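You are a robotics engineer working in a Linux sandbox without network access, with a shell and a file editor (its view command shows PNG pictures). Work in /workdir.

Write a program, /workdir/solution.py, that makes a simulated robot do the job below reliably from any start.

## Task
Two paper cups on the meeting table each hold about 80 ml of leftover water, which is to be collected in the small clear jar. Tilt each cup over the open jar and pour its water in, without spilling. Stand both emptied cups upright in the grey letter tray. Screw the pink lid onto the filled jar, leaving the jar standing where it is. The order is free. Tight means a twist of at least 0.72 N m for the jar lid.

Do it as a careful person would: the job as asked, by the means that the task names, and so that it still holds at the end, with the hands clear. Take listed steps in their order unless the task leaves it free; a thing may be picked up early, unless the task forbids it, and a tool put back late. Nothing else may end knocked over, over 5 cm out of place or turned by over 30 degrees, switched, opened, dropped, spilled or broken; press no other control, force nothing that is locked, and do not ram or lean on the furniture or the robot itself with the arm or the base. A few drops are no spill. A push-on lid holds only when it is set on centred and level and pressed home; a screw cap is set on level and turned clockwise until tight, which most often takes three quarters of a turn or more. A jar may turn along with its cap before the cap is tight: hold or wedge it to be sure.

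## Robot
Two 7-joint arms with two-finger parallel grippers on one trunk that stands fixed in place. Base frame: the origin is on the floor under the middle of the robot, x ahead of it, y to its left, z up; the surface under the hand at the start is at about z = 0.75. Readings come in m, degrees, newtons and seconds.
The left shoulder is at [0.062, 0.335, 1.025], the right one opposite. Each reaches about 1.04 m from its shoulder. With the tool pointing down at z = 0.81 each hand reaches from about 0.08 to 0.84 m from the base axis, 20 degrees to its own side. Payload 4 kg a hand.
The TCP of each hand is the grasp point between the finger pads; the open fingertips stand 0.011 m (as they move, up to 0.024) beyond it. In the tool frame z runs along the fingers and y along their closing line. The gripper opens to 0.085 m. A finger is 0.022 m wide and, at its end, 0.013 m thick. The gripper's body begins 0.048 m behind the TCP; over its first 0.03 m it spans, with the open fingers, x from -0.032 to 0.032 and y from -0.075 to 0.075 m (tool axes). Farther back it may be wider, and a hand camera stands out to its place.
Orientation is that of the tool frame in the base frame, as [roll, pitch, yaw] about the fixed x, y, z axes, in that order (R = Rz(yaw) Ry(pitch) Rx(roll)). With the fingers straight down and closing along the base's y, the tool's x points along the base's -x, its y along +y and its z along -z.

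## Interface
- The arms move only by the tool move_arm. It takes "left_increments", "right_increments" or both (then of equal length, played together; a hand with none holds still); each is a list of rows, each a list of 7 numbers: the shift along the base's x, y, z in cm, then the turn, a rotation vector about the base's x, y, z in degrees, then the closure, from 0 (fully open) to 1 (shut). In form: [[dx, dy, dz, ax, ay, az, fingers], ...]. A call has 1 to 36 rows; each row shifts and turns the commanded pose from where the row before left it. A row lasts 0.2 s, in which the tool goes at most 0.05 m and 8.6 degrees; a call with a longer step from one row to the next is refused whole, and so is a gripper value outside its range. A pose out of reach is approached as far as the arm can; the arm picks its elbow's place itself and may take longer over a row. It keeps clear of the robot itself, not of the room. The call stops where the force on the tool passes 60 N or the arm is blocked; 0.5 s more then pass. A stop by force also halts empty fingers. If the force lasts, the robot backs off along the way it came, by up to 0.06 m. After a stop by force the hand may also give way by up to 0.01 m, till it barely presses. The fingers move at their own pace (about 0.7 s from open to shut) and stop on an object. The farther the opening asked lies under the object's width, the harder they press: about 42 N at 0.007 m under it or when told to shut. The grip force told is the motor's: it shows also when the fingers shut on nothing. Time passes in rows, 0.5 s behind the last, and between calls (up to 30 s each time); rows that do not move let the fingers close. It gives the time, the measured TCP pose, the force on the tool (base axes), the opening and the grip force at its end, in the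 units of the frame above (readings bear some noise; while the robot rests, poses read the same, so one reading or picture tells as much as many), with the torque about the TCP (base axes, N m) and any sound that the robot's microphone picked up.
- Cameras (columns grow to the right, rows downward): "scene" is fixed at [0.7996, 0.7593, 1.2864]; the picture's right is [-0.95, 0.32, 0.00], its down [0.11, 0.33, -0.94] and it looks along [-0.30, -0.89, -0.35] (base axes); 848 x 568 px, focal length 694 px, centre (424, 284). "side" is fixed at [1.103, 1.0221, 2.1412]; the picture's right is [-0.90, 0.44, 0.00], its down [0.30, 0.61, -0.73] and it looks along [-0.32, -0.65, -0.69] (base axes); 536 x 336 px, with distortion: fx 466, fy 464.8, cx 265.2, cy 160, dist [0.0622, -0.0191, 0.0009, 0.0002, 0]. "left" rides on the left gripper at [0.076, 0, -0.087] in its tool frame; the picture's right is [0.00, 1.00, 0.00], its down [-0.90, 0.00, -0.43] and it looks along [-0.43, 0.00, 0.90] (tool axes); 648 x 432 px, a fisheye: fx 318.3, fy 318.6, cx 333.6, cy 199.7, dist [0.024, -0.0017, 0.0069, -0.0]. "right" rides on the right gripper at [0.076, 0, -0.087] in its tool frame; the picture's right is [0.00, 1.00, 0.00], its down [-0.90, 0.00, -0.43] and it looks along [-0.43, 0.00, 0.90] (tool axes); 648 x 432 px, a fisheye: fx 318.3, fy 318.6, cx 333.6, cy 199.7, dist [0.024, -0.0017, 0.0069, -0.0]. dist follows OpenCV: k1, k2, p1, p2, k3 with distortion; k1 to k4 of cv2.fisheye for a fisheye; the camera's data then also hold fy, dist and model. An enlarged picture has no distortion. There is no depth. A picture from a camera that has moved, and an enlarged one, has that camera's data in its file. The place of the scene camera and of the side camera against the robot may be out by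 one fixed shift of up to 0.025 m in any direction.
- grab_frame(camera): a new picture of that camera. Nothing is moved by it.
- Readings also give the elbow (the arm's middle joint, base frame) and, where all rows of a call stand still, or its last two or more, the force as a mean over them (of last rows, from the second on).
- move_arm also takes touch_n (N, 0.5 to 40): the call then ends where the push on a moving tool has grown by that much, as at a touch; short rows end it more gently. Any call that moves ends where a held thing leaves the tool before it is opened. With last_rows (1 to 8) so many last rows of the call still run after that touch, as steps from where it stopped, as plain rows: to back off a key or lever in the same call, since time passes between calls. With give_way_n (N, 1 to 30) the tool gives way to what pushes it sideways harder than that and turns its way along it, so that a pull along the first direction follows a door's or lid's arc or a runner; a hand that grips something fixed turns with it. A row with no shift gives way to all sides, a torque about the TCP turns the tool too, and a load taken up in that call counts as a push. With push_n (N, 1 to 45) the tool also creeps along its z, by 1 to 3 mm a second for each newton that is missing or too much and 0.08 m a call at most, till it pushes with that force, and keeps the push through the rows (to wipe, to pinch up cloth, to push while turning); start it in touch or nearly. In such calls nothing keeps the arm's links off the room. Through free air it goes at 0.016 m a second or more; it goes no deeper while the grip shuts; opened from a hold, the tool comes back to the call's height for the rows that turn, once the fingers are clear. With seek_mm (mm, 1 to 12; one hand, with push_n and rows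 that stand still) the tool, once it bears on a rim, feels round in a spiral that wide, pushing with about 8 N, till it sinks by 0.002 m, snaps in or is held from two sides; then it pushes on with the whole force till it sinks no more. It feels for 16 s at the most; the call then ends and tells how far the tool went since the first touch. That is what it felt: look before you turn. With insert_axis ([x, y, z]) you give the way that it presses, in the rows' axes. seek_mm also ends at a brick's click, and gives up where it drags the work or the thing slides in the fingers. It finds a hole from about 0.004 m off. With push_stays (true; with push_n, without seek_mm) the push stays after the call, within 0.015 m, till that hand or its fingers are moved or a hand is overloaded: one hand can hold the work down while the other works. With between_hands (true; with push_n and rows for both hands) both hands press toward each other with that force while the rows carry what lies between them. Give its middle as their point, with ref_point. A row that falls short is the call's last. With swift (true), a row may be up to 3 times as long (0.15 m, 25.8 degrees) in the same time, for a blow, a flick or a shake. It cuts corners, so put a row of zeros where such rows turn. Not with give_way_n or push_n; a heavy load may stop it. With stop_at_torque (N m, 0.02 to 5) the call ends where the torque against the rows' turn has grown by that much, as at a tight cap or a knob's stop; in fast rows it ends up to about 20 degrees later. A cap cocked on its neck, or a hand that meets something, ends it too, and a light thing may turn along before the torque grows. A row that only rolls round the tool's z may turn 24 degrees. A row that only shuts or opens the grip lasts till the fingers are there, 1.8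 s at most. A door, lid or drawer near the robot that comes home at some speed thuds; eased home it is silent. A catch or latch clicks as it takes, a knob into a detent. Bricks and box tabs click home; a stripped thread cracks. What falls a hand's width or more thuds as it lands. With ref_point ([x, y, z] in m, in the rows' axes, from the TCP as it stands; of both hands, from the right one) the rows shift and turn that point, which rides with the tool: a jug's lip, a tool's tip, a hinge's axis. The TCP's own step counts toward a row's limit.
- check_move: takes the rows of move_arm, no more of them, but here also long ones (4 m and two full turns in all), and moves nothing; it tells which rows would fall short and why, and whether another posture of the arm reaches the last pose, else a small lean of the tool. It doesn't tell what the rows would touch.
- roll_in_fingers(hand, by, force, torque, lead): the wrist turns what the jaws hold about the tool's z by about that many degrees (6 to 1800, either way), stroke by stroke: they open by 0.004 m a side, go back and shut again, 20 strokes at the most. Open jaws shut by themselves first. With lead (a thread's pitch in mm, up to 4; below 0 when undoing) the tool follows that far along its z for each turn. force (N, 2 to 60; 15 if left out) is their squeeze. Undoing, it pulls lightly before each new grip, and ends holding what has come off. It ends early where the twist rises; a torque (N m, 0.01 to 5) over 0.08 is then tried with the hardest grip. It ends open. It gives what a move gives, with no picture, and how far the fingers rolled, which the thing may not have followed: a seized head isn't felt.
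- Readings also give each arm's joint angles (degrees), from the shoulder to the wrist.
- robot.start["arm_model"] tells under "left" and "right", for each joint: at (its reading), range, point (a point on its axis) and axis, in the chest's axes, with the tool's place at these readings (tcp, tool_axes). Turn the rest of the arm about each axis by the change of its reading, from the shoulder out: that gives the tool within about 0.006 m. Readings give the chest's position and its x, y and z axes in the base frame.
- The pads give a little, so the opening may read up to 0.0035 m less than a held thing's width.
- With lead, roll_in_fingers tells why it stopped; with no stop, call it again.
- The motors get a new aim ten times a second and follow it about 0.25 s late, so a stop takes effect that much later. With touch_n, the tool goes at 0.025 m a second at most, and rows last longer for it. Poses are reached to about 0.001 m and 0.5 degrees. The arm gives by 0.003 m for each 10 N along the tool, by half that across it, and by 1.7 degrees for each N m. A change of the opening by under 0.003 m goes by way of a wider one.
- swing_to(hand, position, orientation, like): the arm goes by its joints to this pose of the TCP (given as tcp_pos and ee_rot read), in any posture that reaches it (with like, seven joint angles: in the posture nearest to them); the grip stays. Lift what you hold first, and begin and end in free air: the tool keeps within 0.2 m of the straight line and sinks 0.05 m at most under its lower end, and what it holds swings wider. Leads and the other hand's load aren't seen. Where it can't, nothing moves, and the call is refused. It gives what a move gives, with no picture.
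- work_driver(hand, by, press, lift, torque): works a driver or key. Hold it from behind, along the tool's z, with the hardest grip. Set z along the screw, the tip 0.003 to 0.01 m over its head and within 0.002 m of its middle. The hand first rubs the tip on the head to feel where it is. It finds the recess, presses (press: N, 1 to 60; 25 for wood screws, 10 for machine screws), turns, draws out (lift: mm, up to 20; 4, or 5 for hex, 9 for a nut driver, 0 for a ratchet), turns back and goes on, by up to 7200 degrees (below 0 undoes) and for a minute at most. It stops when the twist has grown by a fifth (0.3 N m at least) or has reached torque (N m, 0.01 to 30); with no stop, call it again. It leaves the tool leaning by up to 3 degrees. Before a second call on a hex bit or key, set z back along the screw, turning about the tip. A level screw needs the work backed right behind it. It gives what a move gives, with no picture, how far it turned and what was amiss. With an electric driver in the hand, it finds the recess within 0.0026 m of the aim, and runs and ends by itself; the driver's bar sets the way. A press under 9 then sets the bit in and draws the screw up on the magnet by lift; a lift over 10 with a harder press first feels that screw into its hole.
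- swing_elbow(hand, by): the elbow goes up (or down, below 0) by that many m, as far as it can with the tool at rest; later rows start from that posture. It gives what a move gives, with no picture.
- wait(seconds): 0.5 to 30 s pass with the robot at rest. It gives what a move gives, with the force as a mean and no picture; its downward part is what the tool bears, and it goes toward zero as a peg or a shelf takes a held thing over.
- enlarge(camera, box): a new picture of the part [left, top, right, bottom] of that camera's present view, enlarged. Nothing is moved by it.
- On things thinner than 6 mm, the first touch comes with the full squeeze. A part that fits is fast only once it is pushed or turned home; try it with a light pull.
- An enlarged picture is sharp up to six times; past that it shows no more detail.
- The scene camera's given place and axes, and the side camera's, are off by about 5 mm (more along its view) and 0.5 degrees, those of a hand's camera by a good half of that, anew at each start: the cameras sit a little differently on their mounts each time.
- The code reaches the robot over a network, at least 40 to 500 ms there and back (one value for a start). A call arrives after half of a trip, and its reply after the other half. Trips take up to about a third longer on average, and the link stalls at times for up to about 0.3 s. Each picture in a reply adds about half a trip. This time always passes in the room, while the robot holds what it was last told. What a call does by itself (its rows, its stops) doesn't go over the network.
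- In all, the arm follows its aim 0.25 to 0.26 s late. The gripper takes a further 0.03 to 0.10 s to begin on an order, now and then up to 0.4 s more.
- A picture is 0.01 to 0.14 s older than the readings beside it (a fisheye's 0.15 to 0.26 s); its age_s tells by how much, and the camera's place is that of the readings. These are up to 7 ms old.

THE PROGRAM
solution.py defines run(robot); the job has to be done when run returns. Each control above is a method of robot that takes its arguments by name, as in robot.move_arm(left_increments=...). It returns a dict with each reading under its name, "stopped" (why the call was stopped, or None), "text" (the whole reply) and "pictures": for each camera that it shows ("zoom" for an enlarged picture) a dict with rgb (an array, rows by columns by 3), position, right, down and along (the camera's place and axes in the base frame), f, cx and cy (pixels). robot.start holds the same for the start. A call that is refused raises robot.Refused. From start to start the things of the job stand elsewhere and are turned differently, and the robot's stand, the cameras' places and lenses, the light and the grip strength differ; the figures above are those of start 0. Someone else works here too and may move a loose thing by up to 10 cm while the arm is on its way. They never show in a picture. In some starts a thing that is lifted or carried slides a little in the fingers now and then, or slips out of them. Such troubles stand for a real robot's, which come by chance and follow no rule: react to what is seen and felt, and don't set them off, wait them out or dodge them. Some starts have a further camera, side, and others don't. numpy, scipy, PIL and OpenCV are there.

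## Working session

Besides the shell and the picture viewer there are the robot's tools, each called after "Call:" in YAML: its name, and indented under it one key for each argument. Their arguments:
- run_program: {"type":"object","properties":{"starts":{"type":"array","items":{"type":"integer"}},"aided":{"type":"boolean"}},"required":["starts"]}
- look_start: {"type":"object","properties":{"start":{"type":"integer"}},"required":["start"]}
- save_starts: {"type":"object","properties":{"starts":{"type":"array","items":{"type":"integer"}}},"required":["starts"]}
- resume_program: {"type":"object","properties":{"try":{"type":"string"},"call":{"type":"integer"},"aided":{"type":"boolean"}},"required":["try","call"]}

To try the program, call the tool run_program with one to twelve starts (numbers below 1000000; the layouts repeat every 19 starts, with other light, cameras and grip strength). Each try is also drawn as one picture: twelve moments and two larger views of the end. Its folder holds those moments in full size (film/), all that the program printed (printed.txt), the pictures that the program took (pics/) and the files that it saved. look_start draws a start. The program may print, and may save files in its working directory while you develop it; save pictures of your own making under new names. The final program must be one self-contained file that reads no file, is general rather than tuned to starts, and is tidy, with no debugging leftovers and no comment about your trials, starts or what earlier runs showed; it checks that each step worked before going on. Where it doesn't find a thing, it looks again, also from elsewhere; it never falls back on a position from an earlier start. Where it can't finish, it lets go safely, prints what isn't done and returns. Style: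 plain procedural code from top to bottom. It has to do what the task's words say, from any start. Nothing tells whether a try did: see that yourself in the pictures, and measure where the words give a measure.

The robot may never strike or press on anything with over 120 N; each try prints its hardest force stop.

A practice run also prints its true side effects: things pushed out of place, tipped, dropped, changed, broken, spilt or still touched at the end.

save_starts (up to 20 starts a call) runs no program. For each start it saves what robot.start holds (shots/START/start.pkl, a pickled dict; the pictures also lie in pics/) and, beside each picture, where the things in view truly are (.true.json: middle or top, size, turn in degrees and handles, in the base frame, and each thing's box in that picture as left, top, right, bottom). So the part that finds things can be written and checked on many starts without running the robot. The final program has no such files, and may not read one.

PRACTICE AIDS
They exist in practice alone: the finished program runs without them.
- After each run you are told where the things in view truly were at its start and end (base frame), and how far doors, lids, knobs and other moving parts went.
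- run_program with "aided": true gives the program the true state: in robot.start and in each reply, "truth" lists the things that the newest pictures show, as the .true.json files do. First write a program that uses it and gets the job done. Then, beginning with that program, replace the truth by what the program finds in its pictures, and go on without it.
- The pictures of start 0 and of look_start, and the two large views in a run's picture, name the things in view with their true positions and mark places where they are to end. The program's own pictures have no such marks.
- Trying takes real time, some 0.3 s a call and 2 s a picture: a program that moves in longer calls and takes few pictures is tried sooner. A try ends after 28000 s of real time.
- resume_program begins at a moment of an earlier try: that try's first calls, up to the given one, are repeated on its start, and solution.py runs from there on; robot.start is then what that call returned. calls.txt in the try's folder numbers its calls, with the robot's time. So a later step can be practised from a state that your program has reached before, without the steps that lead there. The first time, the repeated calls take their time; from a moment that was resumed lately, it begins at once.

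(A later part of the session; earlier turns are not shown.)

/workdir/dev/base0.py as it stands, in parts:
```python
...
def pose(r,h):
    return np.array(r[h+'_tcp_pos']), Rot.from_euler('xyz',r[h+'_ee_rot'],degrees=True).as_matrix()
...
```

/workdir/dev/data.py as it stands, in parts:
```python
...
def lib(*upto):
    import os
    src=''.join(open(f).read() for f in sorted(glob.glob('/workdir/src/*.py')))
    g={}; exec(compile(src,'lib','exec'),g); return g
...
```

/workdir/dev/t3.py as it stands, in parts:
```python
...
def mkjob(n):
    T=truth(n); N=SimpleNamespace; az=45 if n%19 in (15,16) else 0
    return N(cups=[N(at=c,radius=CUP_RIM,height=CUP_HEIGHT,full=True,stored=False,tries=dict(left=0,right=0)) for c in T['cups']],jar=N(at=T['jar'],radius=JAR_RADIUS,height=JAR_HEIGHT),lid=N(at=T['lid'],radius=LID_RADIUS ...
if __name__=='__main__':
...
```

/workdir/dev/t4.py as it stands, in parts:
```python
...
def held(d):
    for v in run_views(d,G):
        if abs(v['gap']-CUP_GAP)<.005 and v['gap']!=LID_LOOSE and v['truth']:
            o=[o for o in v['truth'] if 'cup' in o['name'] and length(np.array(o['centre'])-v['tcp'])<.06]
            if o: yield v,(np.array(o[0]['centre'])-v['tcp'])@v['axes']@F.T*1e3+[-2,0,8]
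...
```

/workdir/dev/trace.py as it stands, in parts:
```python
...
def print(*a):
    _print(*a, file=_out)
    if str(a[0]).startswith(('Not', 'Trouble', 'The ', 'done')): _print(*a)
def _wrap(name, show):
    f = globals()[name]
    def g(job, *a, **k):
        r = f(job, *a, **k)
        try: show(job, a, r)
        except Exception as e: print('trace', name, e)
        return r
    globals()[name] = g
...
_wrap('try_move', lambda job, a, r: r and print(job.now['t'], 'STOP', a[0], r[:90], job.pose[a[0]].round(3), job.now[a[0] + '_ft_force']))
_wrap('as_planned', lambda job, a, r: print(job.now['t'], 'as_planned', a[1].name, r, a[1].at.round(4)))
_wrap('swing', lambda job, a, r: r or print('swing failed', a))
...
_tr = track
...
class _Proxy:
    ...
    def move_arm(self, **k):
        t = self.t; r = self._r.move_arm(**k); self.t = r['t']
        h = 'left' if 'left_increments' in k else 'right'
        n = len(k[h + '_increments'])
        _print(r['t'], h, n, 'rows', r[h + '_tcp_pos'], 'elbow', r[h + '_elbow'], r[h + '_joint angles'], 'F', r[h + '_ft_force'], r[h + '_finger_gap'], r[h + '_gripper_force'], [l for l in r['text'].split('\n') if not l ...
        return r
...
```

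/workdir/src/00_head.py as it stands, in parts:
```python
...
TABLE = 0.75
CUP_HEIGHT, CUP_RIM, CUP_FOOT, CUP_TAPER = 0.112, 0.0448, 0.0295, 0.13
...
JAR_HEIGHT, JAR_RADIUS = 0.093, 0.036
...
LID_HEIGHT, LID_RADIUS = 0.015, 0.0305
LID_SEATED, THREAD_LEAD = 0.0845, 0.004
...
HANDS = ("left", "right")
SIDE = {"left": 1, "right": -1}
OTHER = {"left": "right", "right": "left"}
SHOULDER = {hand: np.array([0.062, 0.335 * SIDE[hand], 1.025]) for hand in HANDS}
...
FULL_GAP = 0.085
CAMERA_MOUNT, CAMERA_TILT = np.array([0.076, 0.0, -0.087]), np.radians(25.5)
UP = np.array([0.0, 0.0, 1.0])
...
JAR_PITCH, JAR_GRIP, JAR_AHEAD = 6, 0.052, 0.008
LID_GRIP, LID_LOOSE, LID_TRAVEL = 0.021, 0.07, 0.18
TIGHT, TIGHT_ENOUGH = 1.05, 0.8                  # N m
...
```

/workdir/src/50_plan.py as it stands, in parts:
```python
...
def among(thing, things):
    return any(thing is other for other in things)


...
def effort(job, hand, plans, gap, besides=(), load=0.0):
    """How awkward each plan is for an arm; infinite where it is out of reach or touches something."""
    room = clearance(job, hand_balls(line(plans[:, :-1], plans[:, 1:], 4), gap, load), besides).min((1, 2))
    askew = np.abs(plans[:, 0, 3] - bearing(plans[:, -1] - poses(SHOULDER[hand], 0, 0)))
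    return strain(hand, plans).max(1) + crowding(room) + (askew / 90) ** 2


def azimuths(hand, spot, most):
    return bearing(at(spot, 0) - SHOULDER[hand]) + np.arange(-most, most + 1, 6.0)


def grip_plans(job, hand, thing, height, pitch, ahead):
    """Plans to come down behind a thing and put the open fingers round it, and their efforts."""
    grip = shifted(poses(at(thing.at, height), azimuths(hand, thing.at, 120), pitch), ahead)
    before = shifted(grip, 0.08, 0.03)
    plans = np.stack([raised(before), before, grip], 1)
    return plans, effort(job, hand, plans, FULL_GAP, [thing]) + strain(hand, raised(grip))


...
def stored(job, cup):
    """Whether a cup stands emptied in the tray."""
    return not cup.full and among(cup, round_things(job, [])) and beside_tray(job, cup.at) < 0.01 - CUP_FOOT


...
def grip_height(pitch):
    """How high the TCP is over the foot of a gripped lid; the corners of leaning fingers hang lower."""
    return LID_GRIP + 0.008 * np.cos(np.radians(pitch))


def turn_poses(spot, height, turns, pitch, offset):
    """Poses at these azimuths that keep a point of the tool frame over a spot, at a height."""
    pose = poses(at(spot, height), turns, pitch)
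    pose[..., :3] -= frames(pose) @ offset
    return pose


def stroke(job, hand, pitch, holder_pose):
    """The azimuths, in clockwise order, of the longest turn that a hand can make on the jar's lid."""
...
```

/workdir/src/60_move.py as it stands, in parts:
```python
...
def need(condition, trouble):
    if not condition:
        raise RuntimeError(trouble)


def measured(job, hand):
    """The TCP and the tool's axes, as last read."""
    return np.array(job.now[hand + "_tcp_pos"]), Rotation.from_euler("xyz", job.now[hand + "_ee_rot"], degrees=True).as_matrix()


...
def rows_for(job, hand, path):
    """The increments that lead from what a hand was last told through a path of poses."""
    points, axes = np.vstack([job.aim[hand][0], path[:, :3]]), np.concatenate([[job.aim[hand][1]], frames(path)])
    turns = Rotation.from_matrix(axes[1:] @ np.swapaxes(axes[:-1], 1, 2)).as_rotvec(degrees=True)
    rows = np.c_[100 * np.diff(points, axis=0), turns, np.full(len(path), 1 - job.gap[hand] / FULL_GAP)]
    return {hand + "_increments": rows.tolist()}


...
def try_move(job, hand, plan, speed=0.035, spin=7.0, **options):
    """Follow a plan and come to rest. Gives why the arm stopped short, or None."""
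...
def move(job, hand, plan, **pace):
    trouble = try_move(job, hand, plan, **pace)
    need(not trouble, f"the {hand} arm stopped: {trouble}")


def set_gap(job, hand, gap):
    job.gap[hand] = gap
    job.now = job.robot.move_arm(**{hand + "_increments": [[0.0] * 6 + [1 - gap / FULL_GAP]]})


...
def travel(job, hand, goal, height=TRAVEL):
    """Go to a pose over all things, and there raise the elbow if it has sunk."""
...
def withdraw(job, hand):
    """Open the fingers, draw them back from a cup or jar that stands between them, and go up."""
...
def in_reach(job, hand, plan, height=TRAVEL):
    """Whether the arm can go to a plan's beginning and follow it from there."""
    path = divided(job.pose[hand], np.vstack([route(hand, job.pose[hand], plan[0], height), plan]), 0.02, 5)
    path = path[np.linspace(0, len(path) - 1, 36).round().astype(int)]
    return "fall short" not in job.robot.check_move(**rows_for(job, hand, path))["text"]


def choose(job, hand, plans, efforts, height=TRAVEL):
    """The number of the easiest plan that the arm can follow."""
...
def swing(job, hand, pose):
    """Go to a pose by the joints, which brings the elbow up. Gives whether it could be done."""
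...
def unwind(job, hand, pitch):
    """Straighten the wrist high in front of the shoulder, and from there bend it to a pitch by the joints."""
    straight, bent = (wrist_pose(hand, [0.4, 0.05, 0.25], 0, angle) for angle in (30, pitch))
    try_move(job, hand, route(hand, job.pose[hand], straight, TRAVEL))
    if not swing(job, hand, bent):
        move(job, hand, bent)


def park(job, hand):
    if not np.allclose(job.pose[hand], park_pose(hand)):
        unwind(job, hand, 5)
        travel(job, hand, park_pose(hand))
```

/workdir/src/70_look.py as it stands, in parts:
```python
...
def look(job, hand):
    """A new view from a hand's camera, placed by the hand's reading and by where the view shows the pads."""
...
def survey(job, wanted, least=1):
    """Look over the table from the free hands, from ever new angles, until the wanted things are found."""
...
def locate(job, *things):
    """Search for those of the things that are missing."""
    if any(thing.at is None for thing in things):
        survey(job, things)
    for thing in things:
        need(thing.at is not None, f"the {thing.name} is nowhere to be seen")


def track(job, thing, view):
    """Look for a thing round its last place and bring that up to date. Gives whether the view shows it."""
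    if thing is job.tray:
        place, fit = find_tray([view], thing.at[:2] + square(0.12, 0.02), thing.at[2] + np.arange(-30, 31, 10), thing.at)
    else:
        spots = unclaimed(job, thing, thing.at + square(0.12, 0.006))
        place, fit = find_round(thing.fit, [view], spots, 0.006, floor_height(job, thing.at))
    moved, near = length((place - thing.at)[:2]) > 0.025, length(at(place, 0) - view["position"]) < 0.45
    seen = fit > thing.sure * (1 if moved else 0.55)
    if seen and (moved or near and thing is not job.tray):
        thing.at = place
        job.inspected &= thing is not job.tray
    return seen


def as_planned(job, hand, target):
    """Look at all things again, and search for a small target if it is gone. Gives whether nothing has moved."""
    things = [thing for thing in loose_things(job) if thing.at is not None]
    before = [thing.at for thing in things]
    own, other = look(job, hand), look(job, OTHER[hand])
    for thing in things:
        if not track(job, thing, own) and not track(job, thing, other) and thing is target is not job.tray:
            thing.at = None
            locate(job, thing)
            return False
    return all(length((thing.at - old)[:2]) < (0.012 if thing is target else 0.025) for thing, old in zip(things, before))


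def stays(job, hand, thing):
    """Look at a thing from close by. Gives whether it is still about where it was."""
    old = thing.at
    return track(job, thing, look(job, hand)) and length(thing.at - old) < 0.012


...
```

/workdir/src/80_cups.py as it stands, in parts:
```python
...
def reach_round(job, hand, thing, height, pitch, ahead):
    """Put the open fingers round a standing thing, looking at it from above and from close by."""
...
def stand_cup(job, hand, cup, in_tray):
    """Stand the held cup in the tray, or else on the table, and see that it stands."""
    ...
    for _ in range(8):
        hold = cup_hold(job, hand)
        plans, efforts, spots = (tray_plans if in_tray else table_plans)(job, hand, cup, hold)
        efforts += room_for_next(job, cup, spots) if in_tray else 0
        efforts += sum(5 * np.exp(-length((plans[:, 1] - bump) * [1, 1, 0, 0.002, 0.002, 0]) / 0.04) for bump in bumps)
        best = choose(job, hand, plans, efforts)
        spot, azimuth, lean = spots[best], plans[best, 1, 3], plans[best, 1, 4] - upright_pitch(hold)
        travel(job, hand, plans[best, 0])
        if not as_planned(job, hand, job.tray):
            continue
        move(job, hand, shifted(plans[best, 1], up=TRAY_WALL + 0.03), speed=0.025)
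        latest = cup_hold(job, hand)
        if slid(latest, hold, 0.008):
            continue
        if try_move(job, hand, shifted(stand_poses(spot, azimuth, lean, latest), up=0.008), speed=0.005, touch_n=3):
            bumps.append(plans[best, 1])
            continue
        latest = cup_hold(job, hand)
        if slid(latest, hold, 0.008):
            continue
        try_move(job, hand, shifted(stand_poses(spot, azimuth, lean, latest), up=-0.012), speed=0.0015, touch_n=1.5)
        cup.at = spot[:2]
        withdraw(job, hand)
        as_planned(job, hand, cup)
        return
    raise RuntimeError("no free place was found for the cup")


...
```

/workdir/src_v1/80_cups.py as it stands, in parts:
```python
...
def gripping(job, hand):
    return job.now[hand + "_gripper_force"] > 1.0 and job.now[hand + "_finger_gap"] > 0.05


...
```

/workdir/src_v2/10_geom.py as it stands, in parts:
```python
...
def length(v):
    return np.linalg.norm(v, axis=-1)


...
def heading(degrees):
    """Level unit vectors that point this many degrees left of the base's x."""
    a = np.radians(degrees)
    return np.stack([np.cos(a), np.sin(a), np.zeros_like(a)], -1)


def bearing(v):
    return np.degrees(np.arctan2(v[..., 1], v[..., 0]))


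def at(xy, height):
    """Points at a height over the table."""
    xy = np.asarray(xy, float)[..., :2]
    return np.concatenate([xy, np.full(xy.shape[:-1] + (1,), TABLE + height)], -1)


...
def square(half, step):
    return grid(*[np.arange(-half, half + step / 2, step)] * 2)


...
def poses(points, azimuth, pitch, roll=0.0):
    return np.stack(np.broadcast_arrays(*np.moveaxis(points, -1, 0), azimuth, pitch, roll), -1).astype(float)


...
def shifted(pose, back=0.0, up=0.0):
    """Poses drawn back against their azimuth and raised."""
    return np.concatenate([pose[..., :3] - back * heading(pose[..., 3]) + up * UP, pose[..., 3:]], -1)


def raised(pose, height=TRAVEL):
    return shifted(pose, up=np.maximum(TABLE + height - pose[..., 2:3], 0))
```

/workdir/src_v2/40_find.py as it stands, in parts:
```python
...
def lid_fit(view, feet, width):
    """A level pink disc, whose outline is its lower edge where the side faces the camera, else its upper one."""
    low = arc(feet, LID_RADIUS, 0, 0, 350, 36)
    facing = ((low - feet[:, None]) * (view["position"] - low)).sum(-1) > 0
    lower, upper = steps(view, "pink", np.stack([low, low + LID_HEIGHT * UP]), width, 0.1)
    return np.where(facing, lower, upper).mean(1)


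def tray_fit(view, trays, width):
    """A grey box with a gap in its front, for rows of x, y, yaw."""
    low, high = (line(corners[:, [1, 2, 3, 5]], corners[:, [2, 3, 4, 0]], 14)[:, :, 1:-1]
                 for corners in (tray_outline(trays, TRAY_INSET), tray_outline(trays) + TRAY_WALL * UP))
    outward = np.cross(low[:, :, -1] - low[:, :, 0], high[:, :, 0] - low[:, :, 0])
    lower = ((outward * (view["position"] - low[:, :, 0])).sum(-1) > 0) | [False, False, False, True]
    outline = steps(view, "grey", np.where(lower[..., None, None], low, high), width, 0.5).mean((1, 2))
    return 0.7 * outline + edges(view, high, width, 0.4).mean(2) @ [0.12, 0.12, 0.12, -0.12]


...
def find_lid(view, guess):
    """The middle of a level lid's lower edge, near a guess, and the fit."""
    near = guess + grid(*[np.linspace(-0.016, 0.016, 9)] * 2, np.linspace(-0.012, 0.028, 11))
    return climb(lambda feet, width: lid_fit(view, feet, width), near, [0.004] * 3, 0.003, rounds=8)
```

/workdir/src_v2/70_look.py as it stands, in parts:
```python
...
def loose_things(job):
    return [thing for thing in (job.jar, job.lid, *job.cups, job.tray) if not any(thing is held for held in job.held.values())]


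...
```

```bash
cd /workdir && cat > src/85_lid.py <<'E'


# ---------------------------------------------------------------- the lid

def lid_hold(job, hand, view):
    """Where the middle of the held lid's lower edge is, in the tool frame."""
    foot, fit = find_lid(view, view["tcp"] - LID_GRIP * UP)
    need(gripping(job, hand), "the lid has slipped from the fingers")
    need(fit > 0.5, "the lid sits badly in the fingers")
    return (foot - view["tcp"]) @ view["axes"]


def over_lid(job, hand, pitch):
    """Bring a hand over the lid's place on the table. Gives the pose of the grip there."""
    if job.pose[hand][4] < 60:
        unwind(job, hand, 70)
    grip = poses(at(job.lid.at, grip_height(pitch)), azimuths(hand, job.lid.at, 120), pitch)
    plans = np.stack([raised(grip, LID_TRAVEL), grip], 1)
    plan = plans[choose(job, hand, plans, effort(job, hand, plans, FULL_GAP, [job.lid]))]
    travel(job, hand, plan[0])
    return plan[1]


def pick_lid(job, hand, pitch):
    for _ in range(6):
        grip = over_lid(job, hand, pitch)
        if as_planned(job, hand, job.lid):
            move(job, hand, shifted(np.r_[job.lid.at, grip[2:]], up=0.04), speed=0.025)
            if stays(job, hand, job.lid):
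                grip[:2] = job.lid.at
                move(job, hand, [shifted(grip, up=0.025), grip], speed=0.008)
                set_gap(job, hand, 0.0)
                need(gripping(job, hand), "the fingers shut beside the lid")
                job.held[hand] = job.lid
                move(job, hand, shifted(grip, up=0.03), speed=0.012)
                lid_hold(job, hand, look(job, hand))
                return
    raise RuntimeError("the lid wasn't found in one place for long enough")


def lay_lid(job, hand):
    """Put the held lid back where it lay."""
    grip = over_lid(job, hand, job.pose[hand][4])
    move(job, hand, shifted(grip, up=0.03), speed=0.025)
    try_move(job, hand, shifted(grip, up=-0.003), speed=0.003, touch_n=3)
    withdraw(job, hand)


def hold_jar(job, hand):
    reach_round(job, hand, job.jar, JAR_GRIP, JAR_PITCH, JAR_AHEAD)
    need(stays(job, hand, job.jar), "the jar isn't between the fingers")
    move(job, hand, shifted(poses(at(job.jar.at, JAR_GRIP), job.pose[hand][3], JAR_PITCH), JAR_AHEAD))
    set_gap(job, hand, 0.0)
    need(gripping(job, hand), "the fingers shut beside the jar")
    job.held[hand] = job.jar


def grip_on_jar(job, hand):
    """With the fingers loosely round the lid on the jar, see how it lies and grip it so. Gives its lower edge's middle."""
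    foot, fit = find_lid(look(job, hand), at(job.jar.at, LID_SEATED))
    print('settled', foot.round(4), round(fit, 2))
    job.capped = fit > 0.5 and foot[2] < TABLE + LID_SEATED + 0.004
    job.jar.fit = capped_fit if job.capped else jar_fit
    job.held[hand] = job.lid
    need(fit > 0.5, "the lid has fallen off the jar")
    move(job, hand, poses(foot + grip_height(job.pose[hand][4]) * UP, *job.pose[hand][3:5]))
    set_gap(job, hand, 0.0)
    need(gripping(job, hand), "the fingers have lost the lid")
    return foot


def seat_lid(job, hand, azimuth, pitch):
    """Set the held lid over the jar's neck, down to the thread, and loosen the fingers so that it settles."""
    travel(job, hand, poses(at(job.jar.at, 0.155), azimuth, pitch), LID_TRAVEL)
    view = look(job, hand)
    offset = lid_hold(job, hand, view)
    jar, fit = find_round(jar_fit, [view], job.jar.at + square(0.015, 0.002), 0.002)
    aim = (jar if fit > 0.2 else job.jar.at) - (view["tcp"] - job.pose[hand][:3])[:2]
    move(job, hand, turn_poses(aim, JAR_HEIGHT + 0.008, azimuth, pitch, offset), speed=0.012)
    try_move(job, hand, turn_poses(aim, LID_SEATED - 0.004, azimuth, pitch, offset), speed=0.0015, touch_n=5)
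    tcp, axes = measured(job, hand)
    print('touch', (tcp + axes @ offset).round(4), 'jar', jar.round(4), round(fit, 2))
    if (tcp + axes @ offset)[2] > TABLE + LID_SEATED + 0.002:
        still = rows_for(job, hand, job.pose[hand][None])
        job.now = job.robot.move_arm(**still, push_n=8, seek_mm=5, insert_axis=[0, 0, -1])
        job.aim[hand] = measured(job, hand)
        job.pose[hand] = np.r_[job.aim[hand][0], job.pose[hand][3:]]
        print('seek', (job.aim[hand][0] + axes @ offset).round(4), job.now[hand + '_ft_force'], job.now['text'][-250:])
    set_gap(job, hand, LID_LOOSE)
    move(job, hand, shifted(job.pose[hand], up=0.004))


def screw_lid(job, hand, foot, turns, pitch):
    """Turn the seated lid clockwise, stroke by stroke, and from the first resistance on in small steps, until it is tight."""
    turned, resisted, twist = 0.0, None, 0.0

    def on_thread(start, stop, press):
        way = np.linspace(start, stop, int(abs(stop - start) / 6) + 2)
        sunk = press + THREAD_LEAD * (turned + (start - way).clip(0)) / 360
        return poses(foot + (grip_height(pitch) - sunk[:, None]) * UP, way, pitch)

    while twist < TIGHT and turned < 1100 and (resisted is None or turned < resisted + 90):
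        start = job.pose[hand][3]
        if start - turns[-1] < 5:
            set_gap(job, hand, LID_LOOSE)
            move(job, hand, on_thread(start, turns[0], 0))
            set_gap(job, hand, 0.0)
            need(gripping(job, hand), "the fingers have lost the lid")
            continue
        if resisted is not None:
            move(job, hand, on_thread(start, start - 5, 0.001))
        elif try_move(job, hand, on_thread(start, turns[-1], 0.0015), spin=6, stop_at_torque=0.4):
            resisted = turned + start - job.pose[hand][3]
        turned += start - job.pose[hand][3]
        twist = job.now[hand + "_moment"][2]
        if resisted is None and twist > 0.4:
            resisted = turned
        elif resisted is not None and turned > resisted + 40 and twist < 0.25:
            resisted = None
        print('turned', round(turned), 'twist', twist, job.now[hand + '_ft_force'], job.now[OTHER[hand] + '_moment'][2], job.now[hand + '_tcp_pos'], (job.now['stopped'] or '')[60:])
    need(twist > TIGHT_ENOUGH, "the lid doesn't get tight")


def close_jar(job):
    """Hold the jar with the farther hand and screw the lid on with the nearer one."""
    job.lid.tries += 1
    locate(job, job.jar, *([] if job.capped else [job.lid]))
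    hand = min(HANDS, key=lambda hand: length(at(job.jar.at, 0) - SHOULDER[hand]))
    holder = OTHER[hand]
    plans, efforts = grip_plans(job, holder, job.jar, JAR_GRIP, JAR_PITCH, JAR_AHEAD)
    pitch = max((90, 80, 72, 65), key=lambda pitch: min(len(stroke(job, hand, pitch, plans[efforts.argmin(), -1])), 25))
    if job.capped:
        unwind(job, hand, 70)
    else:
        pick_lid(job, hand, pitch)
    aside = at(job.jar.at, LID_TRAVEL) + 0.22 * heading(job.edge[0] + 90 * SIDE[hand])
    travel(job, hand, poses(aside, bearing(aside - SHOULDER[hand]), pitch), LID_TRAVEL)
    hold_jar(job, holder)

    turns = stroke(job, hand, pitch, job.pose[holder])
    while len(turns) > 4 and not in_reach(job, hand, poses(at(job.jar.at, LID_SEATED + LID_GRIP), turns, pitch), LID_TRAVEL):
        turns = turns[2:-2]
    need(len(turns) > 4, "there is no room to turn the lid")
    print('stroke', pitch, turns[0], turns[-1])
    for _ in range(4):
        if job.capped:
            travel(job, hand, poses(at(job.jar.at, LID_SEATED + grip_height(pitch) + 0.004), turns[0], pitch), LID_TRAVEL)
        else:
            seat_lid(job, hand, turns[0], pitch)
        foot = grip_on_jar(job, hand)
        if job.capped:
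            break
    need(job.capped, "the lid doesn't go over the jar's neck")
    screw_lid(job, hand, foot, turns, pitch)

    withdraw(job, hand)
    job.closed = stays(job, hand, job.jar)
    park(job, hand)
    withdraw(job, holder)
    park(job, holder)
E
cat > src/90_run.py <<'E'


# ---------------------------------------------------------------- the job

def new_job(robot):
    """What is known of the robot and the things; a thing's place is None while it is missing."""
    def thing(name, fit, sign, radius, height, **more):
        return SimpleNamespace(name=name, at=None, fit=fit, sign=sign, sure=0.5, radius=radius, height=height, **more)

    pink, tan = ("pink", 0.04, 25, 0.05), ("tan", 0.05, 9, 0.08)
    return SimpleNamespace(
        robot=robot, now=robot.start, pose={}, aim={}, held={}, gap=dict.fromkeys(HANDS, FULL_GAP),
        mount=dict.fromkeys(HANDS, (CAMERA_MOUNT, 0.2)), edge=(0.0, 0.0), inspected=False, capped=False, closed=False,
        cups=[thing("cup", cup_fit, tan, CUP_RIM, CUP_HEIGHT, full=True, tries=dict.fromkeys(HANDS, 0)) for _ in range(2)],
        jar=thing("jar", jar_fit, pink, JAR_RADIUS, JAR_HEIGHT),
        lid=thing("lid", lid_fit, pink, LID_RADIUS, LID_HEIGHT, tries=0),
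        tray=SimpleNamespace(name="tray", at=None, sure=0.4))


def begin(job):
    """Bring both hands up, with the cameras on top, and find the things."""
    for hand in HANDS:
        look(job, hand)
    for hand in HANDS * 2:
        if hand not in job.pose:
            swing(job, hand, poses(np.array([0.45, 0.36 * SIDE[hand], 1.2]), 0, 90))
    need(len(job.pose) == 2, "an arm can't be brought into its posture")
    survey(job, [job.jar, job.lid, *job.cups, job.tray], least=3)
    print('found', [(t.name, t.at is not None and t.at.round(3)) for t in loose_things(job)], job.edge)


def put_away(job, hand):
    """Put down what a hand holds, or note that it is lost, and bring the hand out of the way."""
    thing = job.held.get(hand)
    if thing is None or thing is job.jar or thing is job.lid and job.capped:
        withdraw(job, hand)
    elif not gripping(job, hand):
        withdraw(job, hand)
        thing.at = None
    elif thing is job.lid:
        lay_lid(job, hand)
    else:
        stand_cup(job, hand, thing, False)
    park(job, hand)


def lower_and_open(job, hand):
    """The last resort: lower the load where it is until it touches, and let it go."""
    try_move(job, hand, np.r_[at(job.pose[hand], 0.02), job.pose[hand][3:5], 0], speed=0.004, touch_n=2)
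    job.held[hand].at = job.pose[hand][:2]
    withdraw(job, hand)


def attempt(job, step, *arguments):
    """Do a step. Gives whether it worked, and says so if it didn't."""
    try:
        step(job, *arguments)
    except (RuntimeError, job.robot.Refused) as trouble:
        print("Trouble:", trouble)
        return False
    return True


def let_go(job):
    """Empty and clear both hands; one that steadies the jar goes last."""
    for hand in sorted(job.pose, key=lambda hand: job.held.get(hand) is job.jar):
        if not any(attempt(job, put_away, hand) for _ in range(3)) and hand in job.held:
            attempt(job, lower_and_open, hand)


def next_step(job):
    """The step to try next, or None: the cups, the nearest to the jar first, and then the lid."""
    waiting = [cup for cup in job.cups if not stored(job, cup) and cup.failures < 5]
    if waiting:
        return clear_cup, min(waiting, key=lambda cup: 9 if cup.at is None or job.jar.at is None else length(cup.at - job.jar.at))
    return (close_jar,) if not job.closed and job.lid.tries < 5 else None


def run(robot):
    job = new_job(robot)
    if attempt(job, begin):
        for cup in sorted(job.cups, key=lambda cup: nearness(job, cup)) * 2:
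            for _ in range(3):
                if not stored(job, cup) and not attempt(job, clear_cup, cup):
                    let_go(job)
        for _ in range(5):
            if not job.closed and not attempt(job, close_jar):
                let_go(job)
    undone = ["a cup isn't emptied into the jar" for cup in job.cups if cup.full]
    undone += ["a cup doesn't stand in the tray" for cup in job.cups if not stored(job, cup)]
    undone += [] if job.closed else ["the lid isn't tight on the jar"]
    print("Not done: " + "; ".join(undone) if undone else "The job is done.")
    print('done', job.now['t'])
E
python - <<'E'
import re
def sub(f,a,b,n=1):
    s=open('/workdir/src/'+f).read(); assert s.count(a)>=1,(f,a); open('/workdir/src/'+f,'w').write(s.replace(a,b,n))
s=open('/workdir/src/90_run.py').read()
s=re.sub(r'def next_step.*?\n\n\n','''def remoteness(job, cup):
    return np.inf if cup.at is None or job.jar.at is None else length(cup.at - job.jar.at)


''',s,flags=re.S).replace('nearness','remoteness').replace('LID_HEIGHT, tries=0)','LID_HEIGHT)'); open('/workdir/src/90_run.py','w').write(s)
sub('85_lid.py','    job.lid.tries += 1\n','')
sub('40_find.py','def tray_fit(','''def capped_fit(view, feet, width):
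    """The jar with the lid on it."""
    return lid_fit(view, feet + (LID_SEATED - 0.002) * UP, width)


def tray_fit(''')
sub('70_look.py','''def as_planned(job, hand, target):
    """Look at all things again, and search for a small target if it is gone. Gives whether nothing has moved."""''','''def as_planned(job, hand, *targets):
    """Look at all things again, and search for a target that is gone. Gives whether nothing has moved."""''')
sub('70_look.py','''    for thing in things:
        if not track(job, thing, own) and not track(job, thing, other) and thing is target is not job.tray:
            thing.at = None
            locate(job, thing)
            return False
    return all(length((thing.at - old)[:2]) < (0.012 if thing is target else 0.025) for thing, old in zip(things, before))''','''    gone = [thing for thing in things if not (track(job, thing, own) or track(job, thing, other)) and among(thing, targets)]
    for thing in gone:
        thing.at = None
    locate(job, *gone)
    return not gone and all(length((thing.at - old)[:2]) < (0.012 if among(thing, targets) else 0.025)
                            for thing, old in zip(things, before))''')
sub('80_cups.py','if not as_planned(job, hand, job.tray):','if not as_planned(job, hand):')
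sub('80_cups.py','        as_planned(job, hand, cup)\n','        as_planned(job, hand, cup, *(other for other in job.cups if stored(job, other)))\n')
s=open('/workdir/dev/trace.py').read()
s=s.replace("print(job.now['t'], 'as_planned', a[1].name, r, a[1].at.round(4))","print(job.now['t'], 'as_planned', r, [(x.name, x.at.round(4)) for x in a[1:]])")
s=s.replace("""def track(job, thing, view):
    old = thing.at; r = _tr(job, thing, view)
""","""_fo = find_round
def find_round(*a):
    r = _fo(*a); _fit[0] = round(r[1], 2); return r
_fit = [0]
def track(job, thing, view):
    old = thing.at; r = _tr(job, thing, view)
    if thing is not job.tray and length(at(old, 0) - view['position']) < .5: print('   track', thing.name, _fit[0], r)
""")
s+='''_wrap('inspect_tray', lambda job, a, r: print('tray', job.inspected, job.tray.at.round(4)))
def _se(self, **k):
    r = self._r.swing_elbow(**k); h = k['hand']; print(r['t'], 'ELBOW', k, r[h + '_elbow'], r[h + '_tcp_pos'], r['stopped']); return r
_Proxy.swing_elbow = _se
'''
open('/workdir/dev/trace.py','w').write(s)
s=open('/workdir/dev/t3.py').read().replace(",held={})",",held={},capped=False)"); open('/workdir/dev/t3.py','w').write(s)
E
./build.sh; time python dev/t3.py
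```

```text
1304 solution.py
0 | r grip 3.3 az 132 pour 0.6 -3 113 tray 0.9 2.9 az -4 at -0.03,0.08 | l grip 0.8 az -85 pour 0.6 -79 113 tray 1.9 1.9 az -35 at -0.01,-0.08 | lid l hold 1.5 87 strokes [306, 306, 306, 258] 18.7
1 | r grip 0.1 az 41 pour 0.1 22 113 tray 2.3 4.4 az 10 at -0.05,0.00 | l grip 0.5 az -53 pour 0.3 -3 -113 tray 2.1 2.1 az -30 at 0.03,0.08 | lid l hold 0.7 58 strokes [306, 222, 198, 162] 16.3
2 | r grip 1.4 az 45 pour 1.3 75 -113 tray 1.1 2.3 az 28 at -0.01,0.04 | r grip 0.6 az 0 pour 1.3 75 -113 tray 1.1 1.1 az 28 at 0.03,-0.08 | lid r hold 0.8 -90 strokes [306, 306, 306, 126] 16.1
3 | l grip 0.4 az -68 pour 0.3 -86 113 tray 1.3 2.7 az -23 at 0.03,0.02 | r grip 0.3 az 35 pour 1.4 79 -113 tray 1.3 1.3 az 6 at -0.01,-0.10 | lid r hold 0.9 -98 strokes [306, 306, 138, 114] 16.9
4 | r grip 0.7 az 6 pour 0.5 -11 113 tray 1.6 4.8 az 12 at 0.01,-0.08 | l grip 0.1 az -63 pour 0.3 -63 113 tray 3.2 3.2 az -15 at -0.05,0.10 | lid r hold 0.9 -75 strokes [306, 306, 306, 228] 18.7
5 | r grip 0.8 az -43 pour 0.2 18 -113 tray 2.4 6.1 az 12 at 0.05,-0.06 | l grip 0.2 az -7 pour 0.1 -28 -113 tray 4.5 4.5 az -36 at -0.07,-0.12 | lid r hold 0.2 -34 strokes [0, 0, 102, 90] 20.3
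6 | r grip 0.7 az 9 pour 0.4 68 -113 tray 1.1 2.1 az 9 at 0.01,0.04 | r grip 1.0 az -55 pour 0.4 68 -113 tray 1.0 1.0 az 9 at -0.01,-0.08 | lid l hold 1.1 80 strokes [306, 306, 306, 246] 20.4
7 | l grip 0.4 az -26 pour 0.3 -23 -113 tray 0.5 1.4 az -18 at -0.03,0.08 | r grip 0.4 az 26 pour 0.8 68 -113 tray 1.1 1.1 az 29 at -0.03,-0.08 | lid r hold 0.9 -83 strokes [306, 306, 306, 240] 20.0
8 | l grip 0.1 az -55 pour 0.2 -74 113 tray 1.9 3.2 az -38 at -0.01,-0.10 | r grip 0.5 az 11 pour 1.0 71 -113 tray 1.1 1.1 az 1 at -0.01,0.08 | lid r hold 0.8 -86 strokes [306, 306, 306, 234] 20.7
9 | r grip 0.1 az 52 pour 0.2 15 113 tray 0.9 1.9 az 15 at -0.01,0.04 | l grip 0.1 az -41 pour 0.3 -1 -113 tray 1.5 1.5 az -13 at 0.01,-0.10 | lid l hold 0.8 63 strokes [306, 246, 210, 168] 17.9
10 | r grip 0.2 az 35 pour 0.5 -13 113 tray 0.4 1.6 az -7 at -0.03,0.08 | l grip 0.3 az -58 pour 0.2 -20 -113 tray 1.2 1.2 az -25 at 0.03,-0.06 | lid r hold 0.8 -8 strokes [306, 306, 306, 150] 21.0
11 | r grip 0.5 az 32 pour 0.4 51 -113 tray 4.5 7.8 az 38 at -0.07,0.08 | l grip 0.8 az -56 pour 0.1 -53 113 tray 2.7 2.7 az -23 at 0.05,0.10 | lid r hold 0.6 -65 strokes [306, 306, 306, 192] 18.2
12 | r grip 0.2 az 43 pour 0.2 11 113 tray 1.5 2.9 az 4 at 0.01,0.04 | r grip 0.5 az 31 pour 0.2 11 113 tray 1.3 1.3 az 16 at -0.03,-0.08 | lid l hold 0.8 65 strokes [306, 186, 174, 162] 20.1
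13 | r grip 0.2 az 60 pour 0.1 19 113 tray 0.7 1.9 az 11 at 0.01,-0.08 | r grip 0.5 az 25 pour 0.1 19 113 tray 1.1 1.1 az 35 at 0.01,0.06 | lid l hold 0.5 7 strokes [0, 78, 126, 78] 20.1
14 | l grip 0.2 az -53 pour 0.1 -24 -113 tray 2.4 4.3 az -31 at -0.01,0.06 | l grip 0.8 az 50 pour 0.1 -24 -113 tray 1.8 1.8 az -19 at -0.01,-0.08 | lid r hold 0.5 -6 strokes [0, 0, 90, 66] 19.9
15 | l grip 0.4 az 23 pour 0.8 -51 113 tray 0.6 1.7 az 69 at -0.03,-0.08 | l grip 3.5 az 117 pour 0.8 -51 113 tray 1.0 1.0 az 21 at -0.03,0.08 | lid l hold 0.7 91 strokes [306, 306, 306, 222] 17.4
16 | l grip 0.4 az 30 pour 1.1 -55 113 tray 1.0 2.4 az -12 at 0.03,-0.10 | l grip 3.1 az 87 pour 1.1 -55 113 tray 1.3 1.3 az 72 at 0.03,0.08 | lid l hold 0.9 98 strokes [306, 306, 306, 234] 17.9
17 | l grip 0.8 az -37 pour 0.1 -65 113 tray 1.4 3.9 az -37 at -0.01,-0.10 | r grip 0.8 az 104 pour 0.9 62 -113 tray 2.3 2.3 az 15 at 0.01,0.06 | lid r hold 0.6 -77 strokes [306, 306, 306, 222] 15.2
18 | r grip 2.5 az 101 pour 0.6 -3 113 tray 0.7 1.6 az 25 at 0.01,-0.08 | l grip 0.2 az -55 pour 0.6 6 -113 tray 0.9 0.9 az -34 at -0.03,0.06 | lid l hold 1.4 87 strokes [306, 306, 306, 258] 19.8
real	5m57.080s
user	5m44.239s
sys	0m8.773s
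```

Call:
run_program:
  starts: [100,101,102,103,104,105,106,107,108,109,110,111]

```text
start 100: the program ran to its end; ended at 447 s after 181 calls; force stops 0; side effects: none; picture: runs/016_start100/film.png
truly, at the start (base frame, m): paper cup middle [0.887, 0.24, 0.806], turned -132.0 degrees; plastic jar middle [0.801, -0.172, 0.796], turned 102.0 degrees; letter tray top [1.084, -0.12, 0.754], turned -74.0 degrees; paper cup middle [0.695, -0.345, 0.806], turned -6.0 degrees
truly, at the end (base frame, m): paper cup middle [0.959, -0.088, 0.81], turned -162.0 degrees; plastic jar middle [0.801, -0.173, 0.796], turned 100.0 degrees; letter tray top [1.084, -0.12, 0.754], turned -74.0 degrees; paper cup middle [1.042, -0.178, 0.81], turned 55.0 degrees
truly, parts that move: cable box lid turns from 0 (shut) to 105 (open) degrees: -0 at the start, -0 to -0 on the way, -0 at the end; white pen button slides from 0 (shut) to 5 (open) mm: -0 at the start, -0 to -0 on the way, -0 at the end
The job is done.
done 447.2

start 101: the program ran to its end; ended at 671 s after 263 calls; force stops 0; side effects: none; picture: runs/016_start101/film.png
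truly, at the start (base frame, m): paper cup middle [0.732, 0.199, 0.806], turned -143.0 degrees; plastic jar middle [0.556, 0.047, 0.796], turned 161.0 degrees; letter tray top [1.012, -0.191, 0.754], turned -73.0 degrees; paper cup middle [0.644, -0.409, 0.806], turned -161.0 degrees
truly, at the end (base frame, m): paper cup middle [1.06, -0.206, 0.81], turned -144.0 degrees; plastic jar middle [0.556, 0.047, 0.796], turned 161.0 degrees; letter tray top [1.012, -0.191, 0.754], turned -73.0 degrees; paper cup middle [0.883, -0.16, 0.81], turned -64.0 degrees
truly, parts that move: cable box lid turns from 0 (shut) to 105 (open) degrees: -0 at the start, -0 to -0 on the way, -0 at the end
Trouble: the right arm stopped: stopped in row 14 (right hand): the arm was blocked (upper arm on something outside); the commanded pose is now the measured one
Trouble: the left arm finds no way
Trouble: the left arm finds no way
Trouble: the left arm finds no way
Trouble: the left arm finds no way
Trouble: the left arm finds no way
Not done: the lid isn't tight on the jar
done 671.0

start 102: the program ran to its end; ended at 419 s after 174 calls; force stops 0; side effects: none; picture: runs/016_start102/film.png
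truly, at the start (base frame, m): paper cup middle [0.546, 0.25, 0.806], turned 20.0 degrees; plastic jar middle [0.524, -0.166, 0.796], turned -159.0 degrees; letter tray top [0.821, 0.094, 0.754], turned -147.0 degrees; paper cup middle [0.506, -0.325, 0.806], turned 51.0 degrees; jar lid middle [0.42, -0.15, 0.757], turned -90.0 degrees
truly, at the end (base frame, m): paper cup middle [0.801, 0.178, 0.81], turned 23.0 degrees; plastic jar middle [0.523, -0.166, 0.796], turned -160.0 degrees; letter tray top [0.821, 0.094, 0.754], turned -147.0 degrees; paper cup middle [0.889, 0.049, 0.81], turned 60.0 degrees
truly, parts that move: cable box lid turns from 0 (shut) to 105 (open) degrees: -0 at the start, -0 to -0 on the way, -0 at the end; white pen button slides from 0 (shut) to 5 (open) mm: -0 at the start, -0 to -0 on the way, -0 at the end
The job is done.
done 419.5

start 103: the program ran to its end; ended at 761 s after 369 calls; force stops 0; side effects: none; picture: runs/016_start103/film.png
truly, at the start (base frame, m): paper cup middle [0.604, 0.142, 0.806], turned -137.0 degrees; plastic jar middle [0.466, -0.259, 0.796], turned -58.0 degrees; letter tray top [0.907, -0.326, 0.754], turned -146.0 degrees; paper cup middle [0.411, -0.474, 0.806], turned -165.0 degrees; jar lid middle [0.37, -0.2, 0.757], turned -90.0 degrees
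truly, at the end (base frame, m): paper cup middle [0.963, -0.385, 0.81], turned -155.0 degrees; plastic jar middle [0.466, -0.255, 0.796], turned -71.0 degrees; letter tray top [0.907, -0.326, 0.754], turned -146.0 degrees; paper cup middle [0.865, -0.243, 0.81], turned -149.0 degrees; jar lid middle [0.466, -0.255, 0.839], turned 144.0 degrees
truly, parts that move: cable box lid turns from 0 (shut) to 105 (open) degrees: -0 at the start, -0 to -0 on the way, -0 at the end
Trouble: the cup sits badly in the fingers
Trouble: no free place was found for the cup
Trouble: no free place was found for the cup
Trouble: no free place was found for the cup
The job is done.
done 760.8

start 104: the program ran to its end; ended at 417 s after 171 calls; force stops 0; side effects: none; picture: runs/016_start104/film.png
truly, at the start (base frame, m): paper cup middle [0.625, 0.376, 0.806], turned -168.0 degrees; plastic jar middle [0.67, 0.054, 0.796], turned -9.0 degrees; letter tray top [0.987, -0.087, 0.754], turned -78.0 degrees; paper cup middle [0.657, -0.313, 0.806], turned -122.0 degrees; jar lid middle [0.57, -0.1, 0.757], turned -90.0 degrees
truly, at the end (base frame, m): paper cup middle [1.025, -0.068, 0.81], turned 155.0 degrees; plastic jar middle [0.668, 0.054, 0.796], turned -12.0 degrees; letter tray top [0.987, -0.087, 0.754], turned -78.0 degrees; paper cup middle [0.899, -0.116, 0.81], turned -91.0 degrees
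truly, parts that move: cable box lid turns from 0 (shut) to 105 (open) degrees: -0 at the start, -0 to -0 on the way, -0 at the end
The job is done.
done 417.1

start 105: the program ran to its end; ended at 422 s after 176 calls; force stops 0; side effects: none; picture: runs/016_start105/film.png
truly, at the start (base frame, m): paper cup middle [0.619, 0.263, 0.806], turned 141.0 degrees; plastic jar middle [0.619, -0.099, 0.796], turned 0.0 degrees; letter tray top [0.855, -0.271, 0.754], turned -109.0 degrees; paper cup middle [0.558, -0.457, 0.806], turned 162.0 degrees; jar lid middle [0.42, -0.15, 0.757], turned -90.0 degrees
truly, at the end (base frame, m): paper cup middle [0.939, -0.268, 0.81], turned 96.0 degrees; plastic jar middle [0.618, -0.1, 0.796], turned 0.0 degrees; letter tray top [0.855, -0.271, 0.754], turned -109.0 degrees; paper cup middle [0.795, -0.279, 0.81], turned -166.0 degrees
truly, parts that move: cable box lid turns from 0 (shut) to 105 (open) degrees: -0 at the start, -0 to -0 on the way, -0 at the end
The job is done.
done 421.7

start 106: the program ran to its end; ended at 429 s after 171 calls; force stops 0; side effects: none; picture: runs/016_start106/film.png
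truly, at the start (base frame, m): paper cup middle [0.675, 0.185, 0.806], turned 55.0 degrees; plastic jar middle [0.65, -0.176, 0.796], turned -91.0 degrees; letter tray top [1.034, 0.148, 0.754], turned 69.0 degrees; paper cup middle [0.787, -0.311, 0.806], turned 137.0 degrees; jar lid middle [0.62, -0.05, 0.757], turned -90.0 degrees
truly, at the end (base frame, m): paper cup middle [0.963, 0.228, 0.81], turned 87.0 degrees; plastic jar middle [0.649, -0.176, 0.796], turned -92.0 degrees; letter tray top [1.034, 0.148, 0.754], turned 69.0 degrees; paper cup middle [0.9, 0.125, 0.81], turned 142.0 degrees
truly, parts that move: cable box lid turns from 0 (shut) to 105 (open) degrees: -0 at the start, -0 to -0 on the way, -0 at the end
The job is done.
done 429.2

start 107: the program crashed; ended at 129 s after 49 calls; force stops 0; side effects: cup tipped; cup broken; cup is still touched; picture: runs/016_start107/film.png
truly, at the start (base frame, m): paper cup middle [0.747, 0.293, 0.806], turned 41.0 degrees; plastic jar middle [0.674, 0.0, 0.796], turned -156.0 degrees; letter tray top [0.985, -0.072, 0.754], turned -107.0 degrees; paper cup middle [0.774, -0.319, 0.806], turned -36.0 degrees; jar lid middle [0.57, -0.1, 0.757], turned -90.0 degrees
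truly, at the end (base frame, m): paper cup middle [0.665, 0.107, 0.857], turned 1.0 degrees; plastic jar middle [0.674, 0.0, 0.796], turned -156.0 degrees; letter tray top [0.985, -0.072, 0.754], turned -107.0 degrees; paper cup middle [0.774, -0.319, 0.806], turned -36.0 degrees; jar lid middle [0.57, -0.1, 0.757], turned -90.0 degrees; letter tray middle [0.985, -0.072, 0.783], turned -107.0 degrees; cable box lid middle [1.056, -0.05, 0.748], turned to -0.0 degrees (shut 0.0, open 105.0)
truly, parts that move: cable box lid turns from 0 (shut) to 105 (open) degrees: -0 at the start, -0 to -0 on the way, -0 at the end
solution.py:460: RuntimeWarning: invalid value encountered in arccos
  roll = np.degrees(np.arccos((np.cos(np.radians(POUR[:, 0])) - rise) / (1 - rise)))
Traceback (most recent call last):
  File "solution.py", line 1219, in run
    if not stored(job, cup) and not attempt(job, clear_cup, cup):
                                    ~~~~~~~^^^^^^^^^^^^^^^^^^^^^
  File "solution.py", line 1196, in attempt
    step(job, *arguments)
    ~~~~^^^^^^^^^^^^^^^^^
  File "solution.py", line 978, in clear_cup
    pour(job, hand, cup)
    ~~~~^^^^^^^^^^^^^^^^
  File "solution.py", line 928, in pour
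    lost = tilt_cup(job, hand, azimuth, side)
  File "solution.py", line 908, in tilt_cup
    trouble = try_move(job, hand, path[2:], speed=0.005, spin=2.2)
  File "solution.py", line 1242, in g
    r = f(job, *a, **k)
  File "solution.py", line 626, in try_move
    path = divided(job.pose[hand], plan, speed, spin)
  File "solution.py", line 605, in divided
    count = int(np.ceil(max(length(change[:3]) / speed, np.abs(change[3:]).sum() / spin, 1e-3)))
ValueError: cannot convert float NaN to integer

start 108: the program ran to its end; ended at 756 s after 267 calls; force stops 0; side effects: none; picture: runs/016_start108/film.png
truly, at the start (base frame, m): paper cup middle [0.605, 0.272, 0.806], turned -143.0 degrees; plastic jar middle [0.763, 0.092, 0.796], turned 32.0 degrees; letter tray top [0.912, -0.177, 0.754], turned 78.0 degrees; paper cup middle [0.789, -0.401, 0.806], turned 98.0 degrees; jar lid middle [0.62, -0.05, 0.757], turned -90.0 degrees
truly, at the end (base frame, m): paper cup middle [0.82, -0.106, 0.81], turned -163.0 degrees; plastic jar middle [0.762, 0.091, 0.796], turned 28.0 degrees; letter tray top [0.912, -0.177, 0.754], turned 78.0 degrees; paper cup middle [0.975, -0.218, 0.81], turned 86.0 degrees
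truly, parts that move: cable box lid turns from 0 (shut) to 105 (open) degrees: -0 at the start, -0 to -0 on the way, -0 at the end
Trouble: the right arm finds no way
The job is done.
done 755.5

start 109: the program ran to its end; ended at 577 s after 217 calls; force stops 0; side effects: cup was dropped, not set down; picture: runs/016_start109/film.png
truly, at the start (base frame, m): paper cup middle [0.684, 0.421, 0.806], turned 45.0 degrees; plastic jar middle [0.782, -0.081, 0.796], turned -163.0 degrees; letter tray top [0.972, 0.029, 0.754], turned -179.0 degrees; paper cup middle [0.615, -0.402, 0.806], turned -34.0 degrees; jar lid middle [0.62, -0.05, 0.757], turned -90.0 degrees
truly, at the end (base frame, m): paper cup middle [0.982, 0.132, 0.81], turned -21.0 degrees; plastic jar middle [0.78, -0.079, 0.796], turned -172.0 degrees; letter tray top [0.972, 0.029, 0.754], turned -179.0 degrees; paper cup middle [0.987, -0.016, 0.81], turned -3.0 degrees
truly, parts that move: cable box lid turns from 0 (shut) to 105 (open) degrees: -0 at the start, -0 to -0 on the way, -0 at the end; side chair seat turns from 0 (shut) to 360 (open) degrees: -0 at the start, -0 to -0 on the way, -0 at the end
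Trouble: the left arm stopped: stopped in row 1 (left hand): the held thing left the tool; the commanded pose is now the measured one
Trouble: the left arm finds no way
The job is done.
done 576.4

start 110: the program ran to its end; ended at 498 s after 194 calls; force stops 0; side effects: none; picture: runs/016_start110/film.png
truly, at the start (base frame, m): paper cup middle [0.262, 0.533, 0.806], turned -123.0 degrees; plastic jar middle [0.543, 0.362, 0.796], turned -60.0 degrees; letter tray top [0.585, 0.866, 0.754], turned -162.0 degrees; paper cup middle [0.81, 0.326, 0.806], turned -16.0 degrees; jar lid middle [0.438, 0.438, 0.757], turned -45.0 degrees
truly, at the end (base frame, m): paper cup middle [0.633, 0.804, 0.81], turned 147.0 degrees; plastic jar middle [0.542, 0.36, 0.796], turned -75.0 degrees; letter tray top [0.585, 0.866, 0.754], turned -162.0 degrees; paper cup middle [0.587, 0.952, 0.81], turned 31.0 degrees; jar lid middle [0.542, 0.36, 0.839], turned -179.0 degrees
truly, parts that move: cable box lid turns from 0 (shut) to 105 (open) degrees: -0 at the start, -0 to -0 on the way, -0 at the end
The job is done.
done 497.6

start 111: the program ran to its end; ended at 527 s after 180 calls; force stops 0; side effects: none; picture: runs/016_start111/film.png
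truly, at the start (base frame, m): paper cup middle [0.378, 0.82, 0.806], turned -28.0 degrees; plastic jar middle [0.512, 0.324, 0.796], turned -26.0 degrees; letter tray top [0.611, 0.583, 0.754], turned 51.0 degrees; paper cup middle [0.835, 0.329, 0.806], turned 91.0 degrees; jar lid middle [0.438, 0.438, 0.757], turned -45.0 degrees
truly, at the end (base frame, m): paper cup middle [0.573, 0.652, 0.81], turned -45.0 degrees; plastic jar middle [0.51, 0.327, 0.796], turned -39.0 degrees; letter tray top [0.611, 0.583, 0.754], turned 51.0 degrees; paper cup middle [0.709, 0.544, 0.81], turned 50.0 degrees; jar lid middle [0.51, 0.327, 0.839], turned 177.0 degrees
truly, parts that move: cable box lid turns from 0 (shut) to 105 (open) degrees: -0 at the start, -0 to -0 on the way, -0 at the end
The job is done.
done 526.6
```

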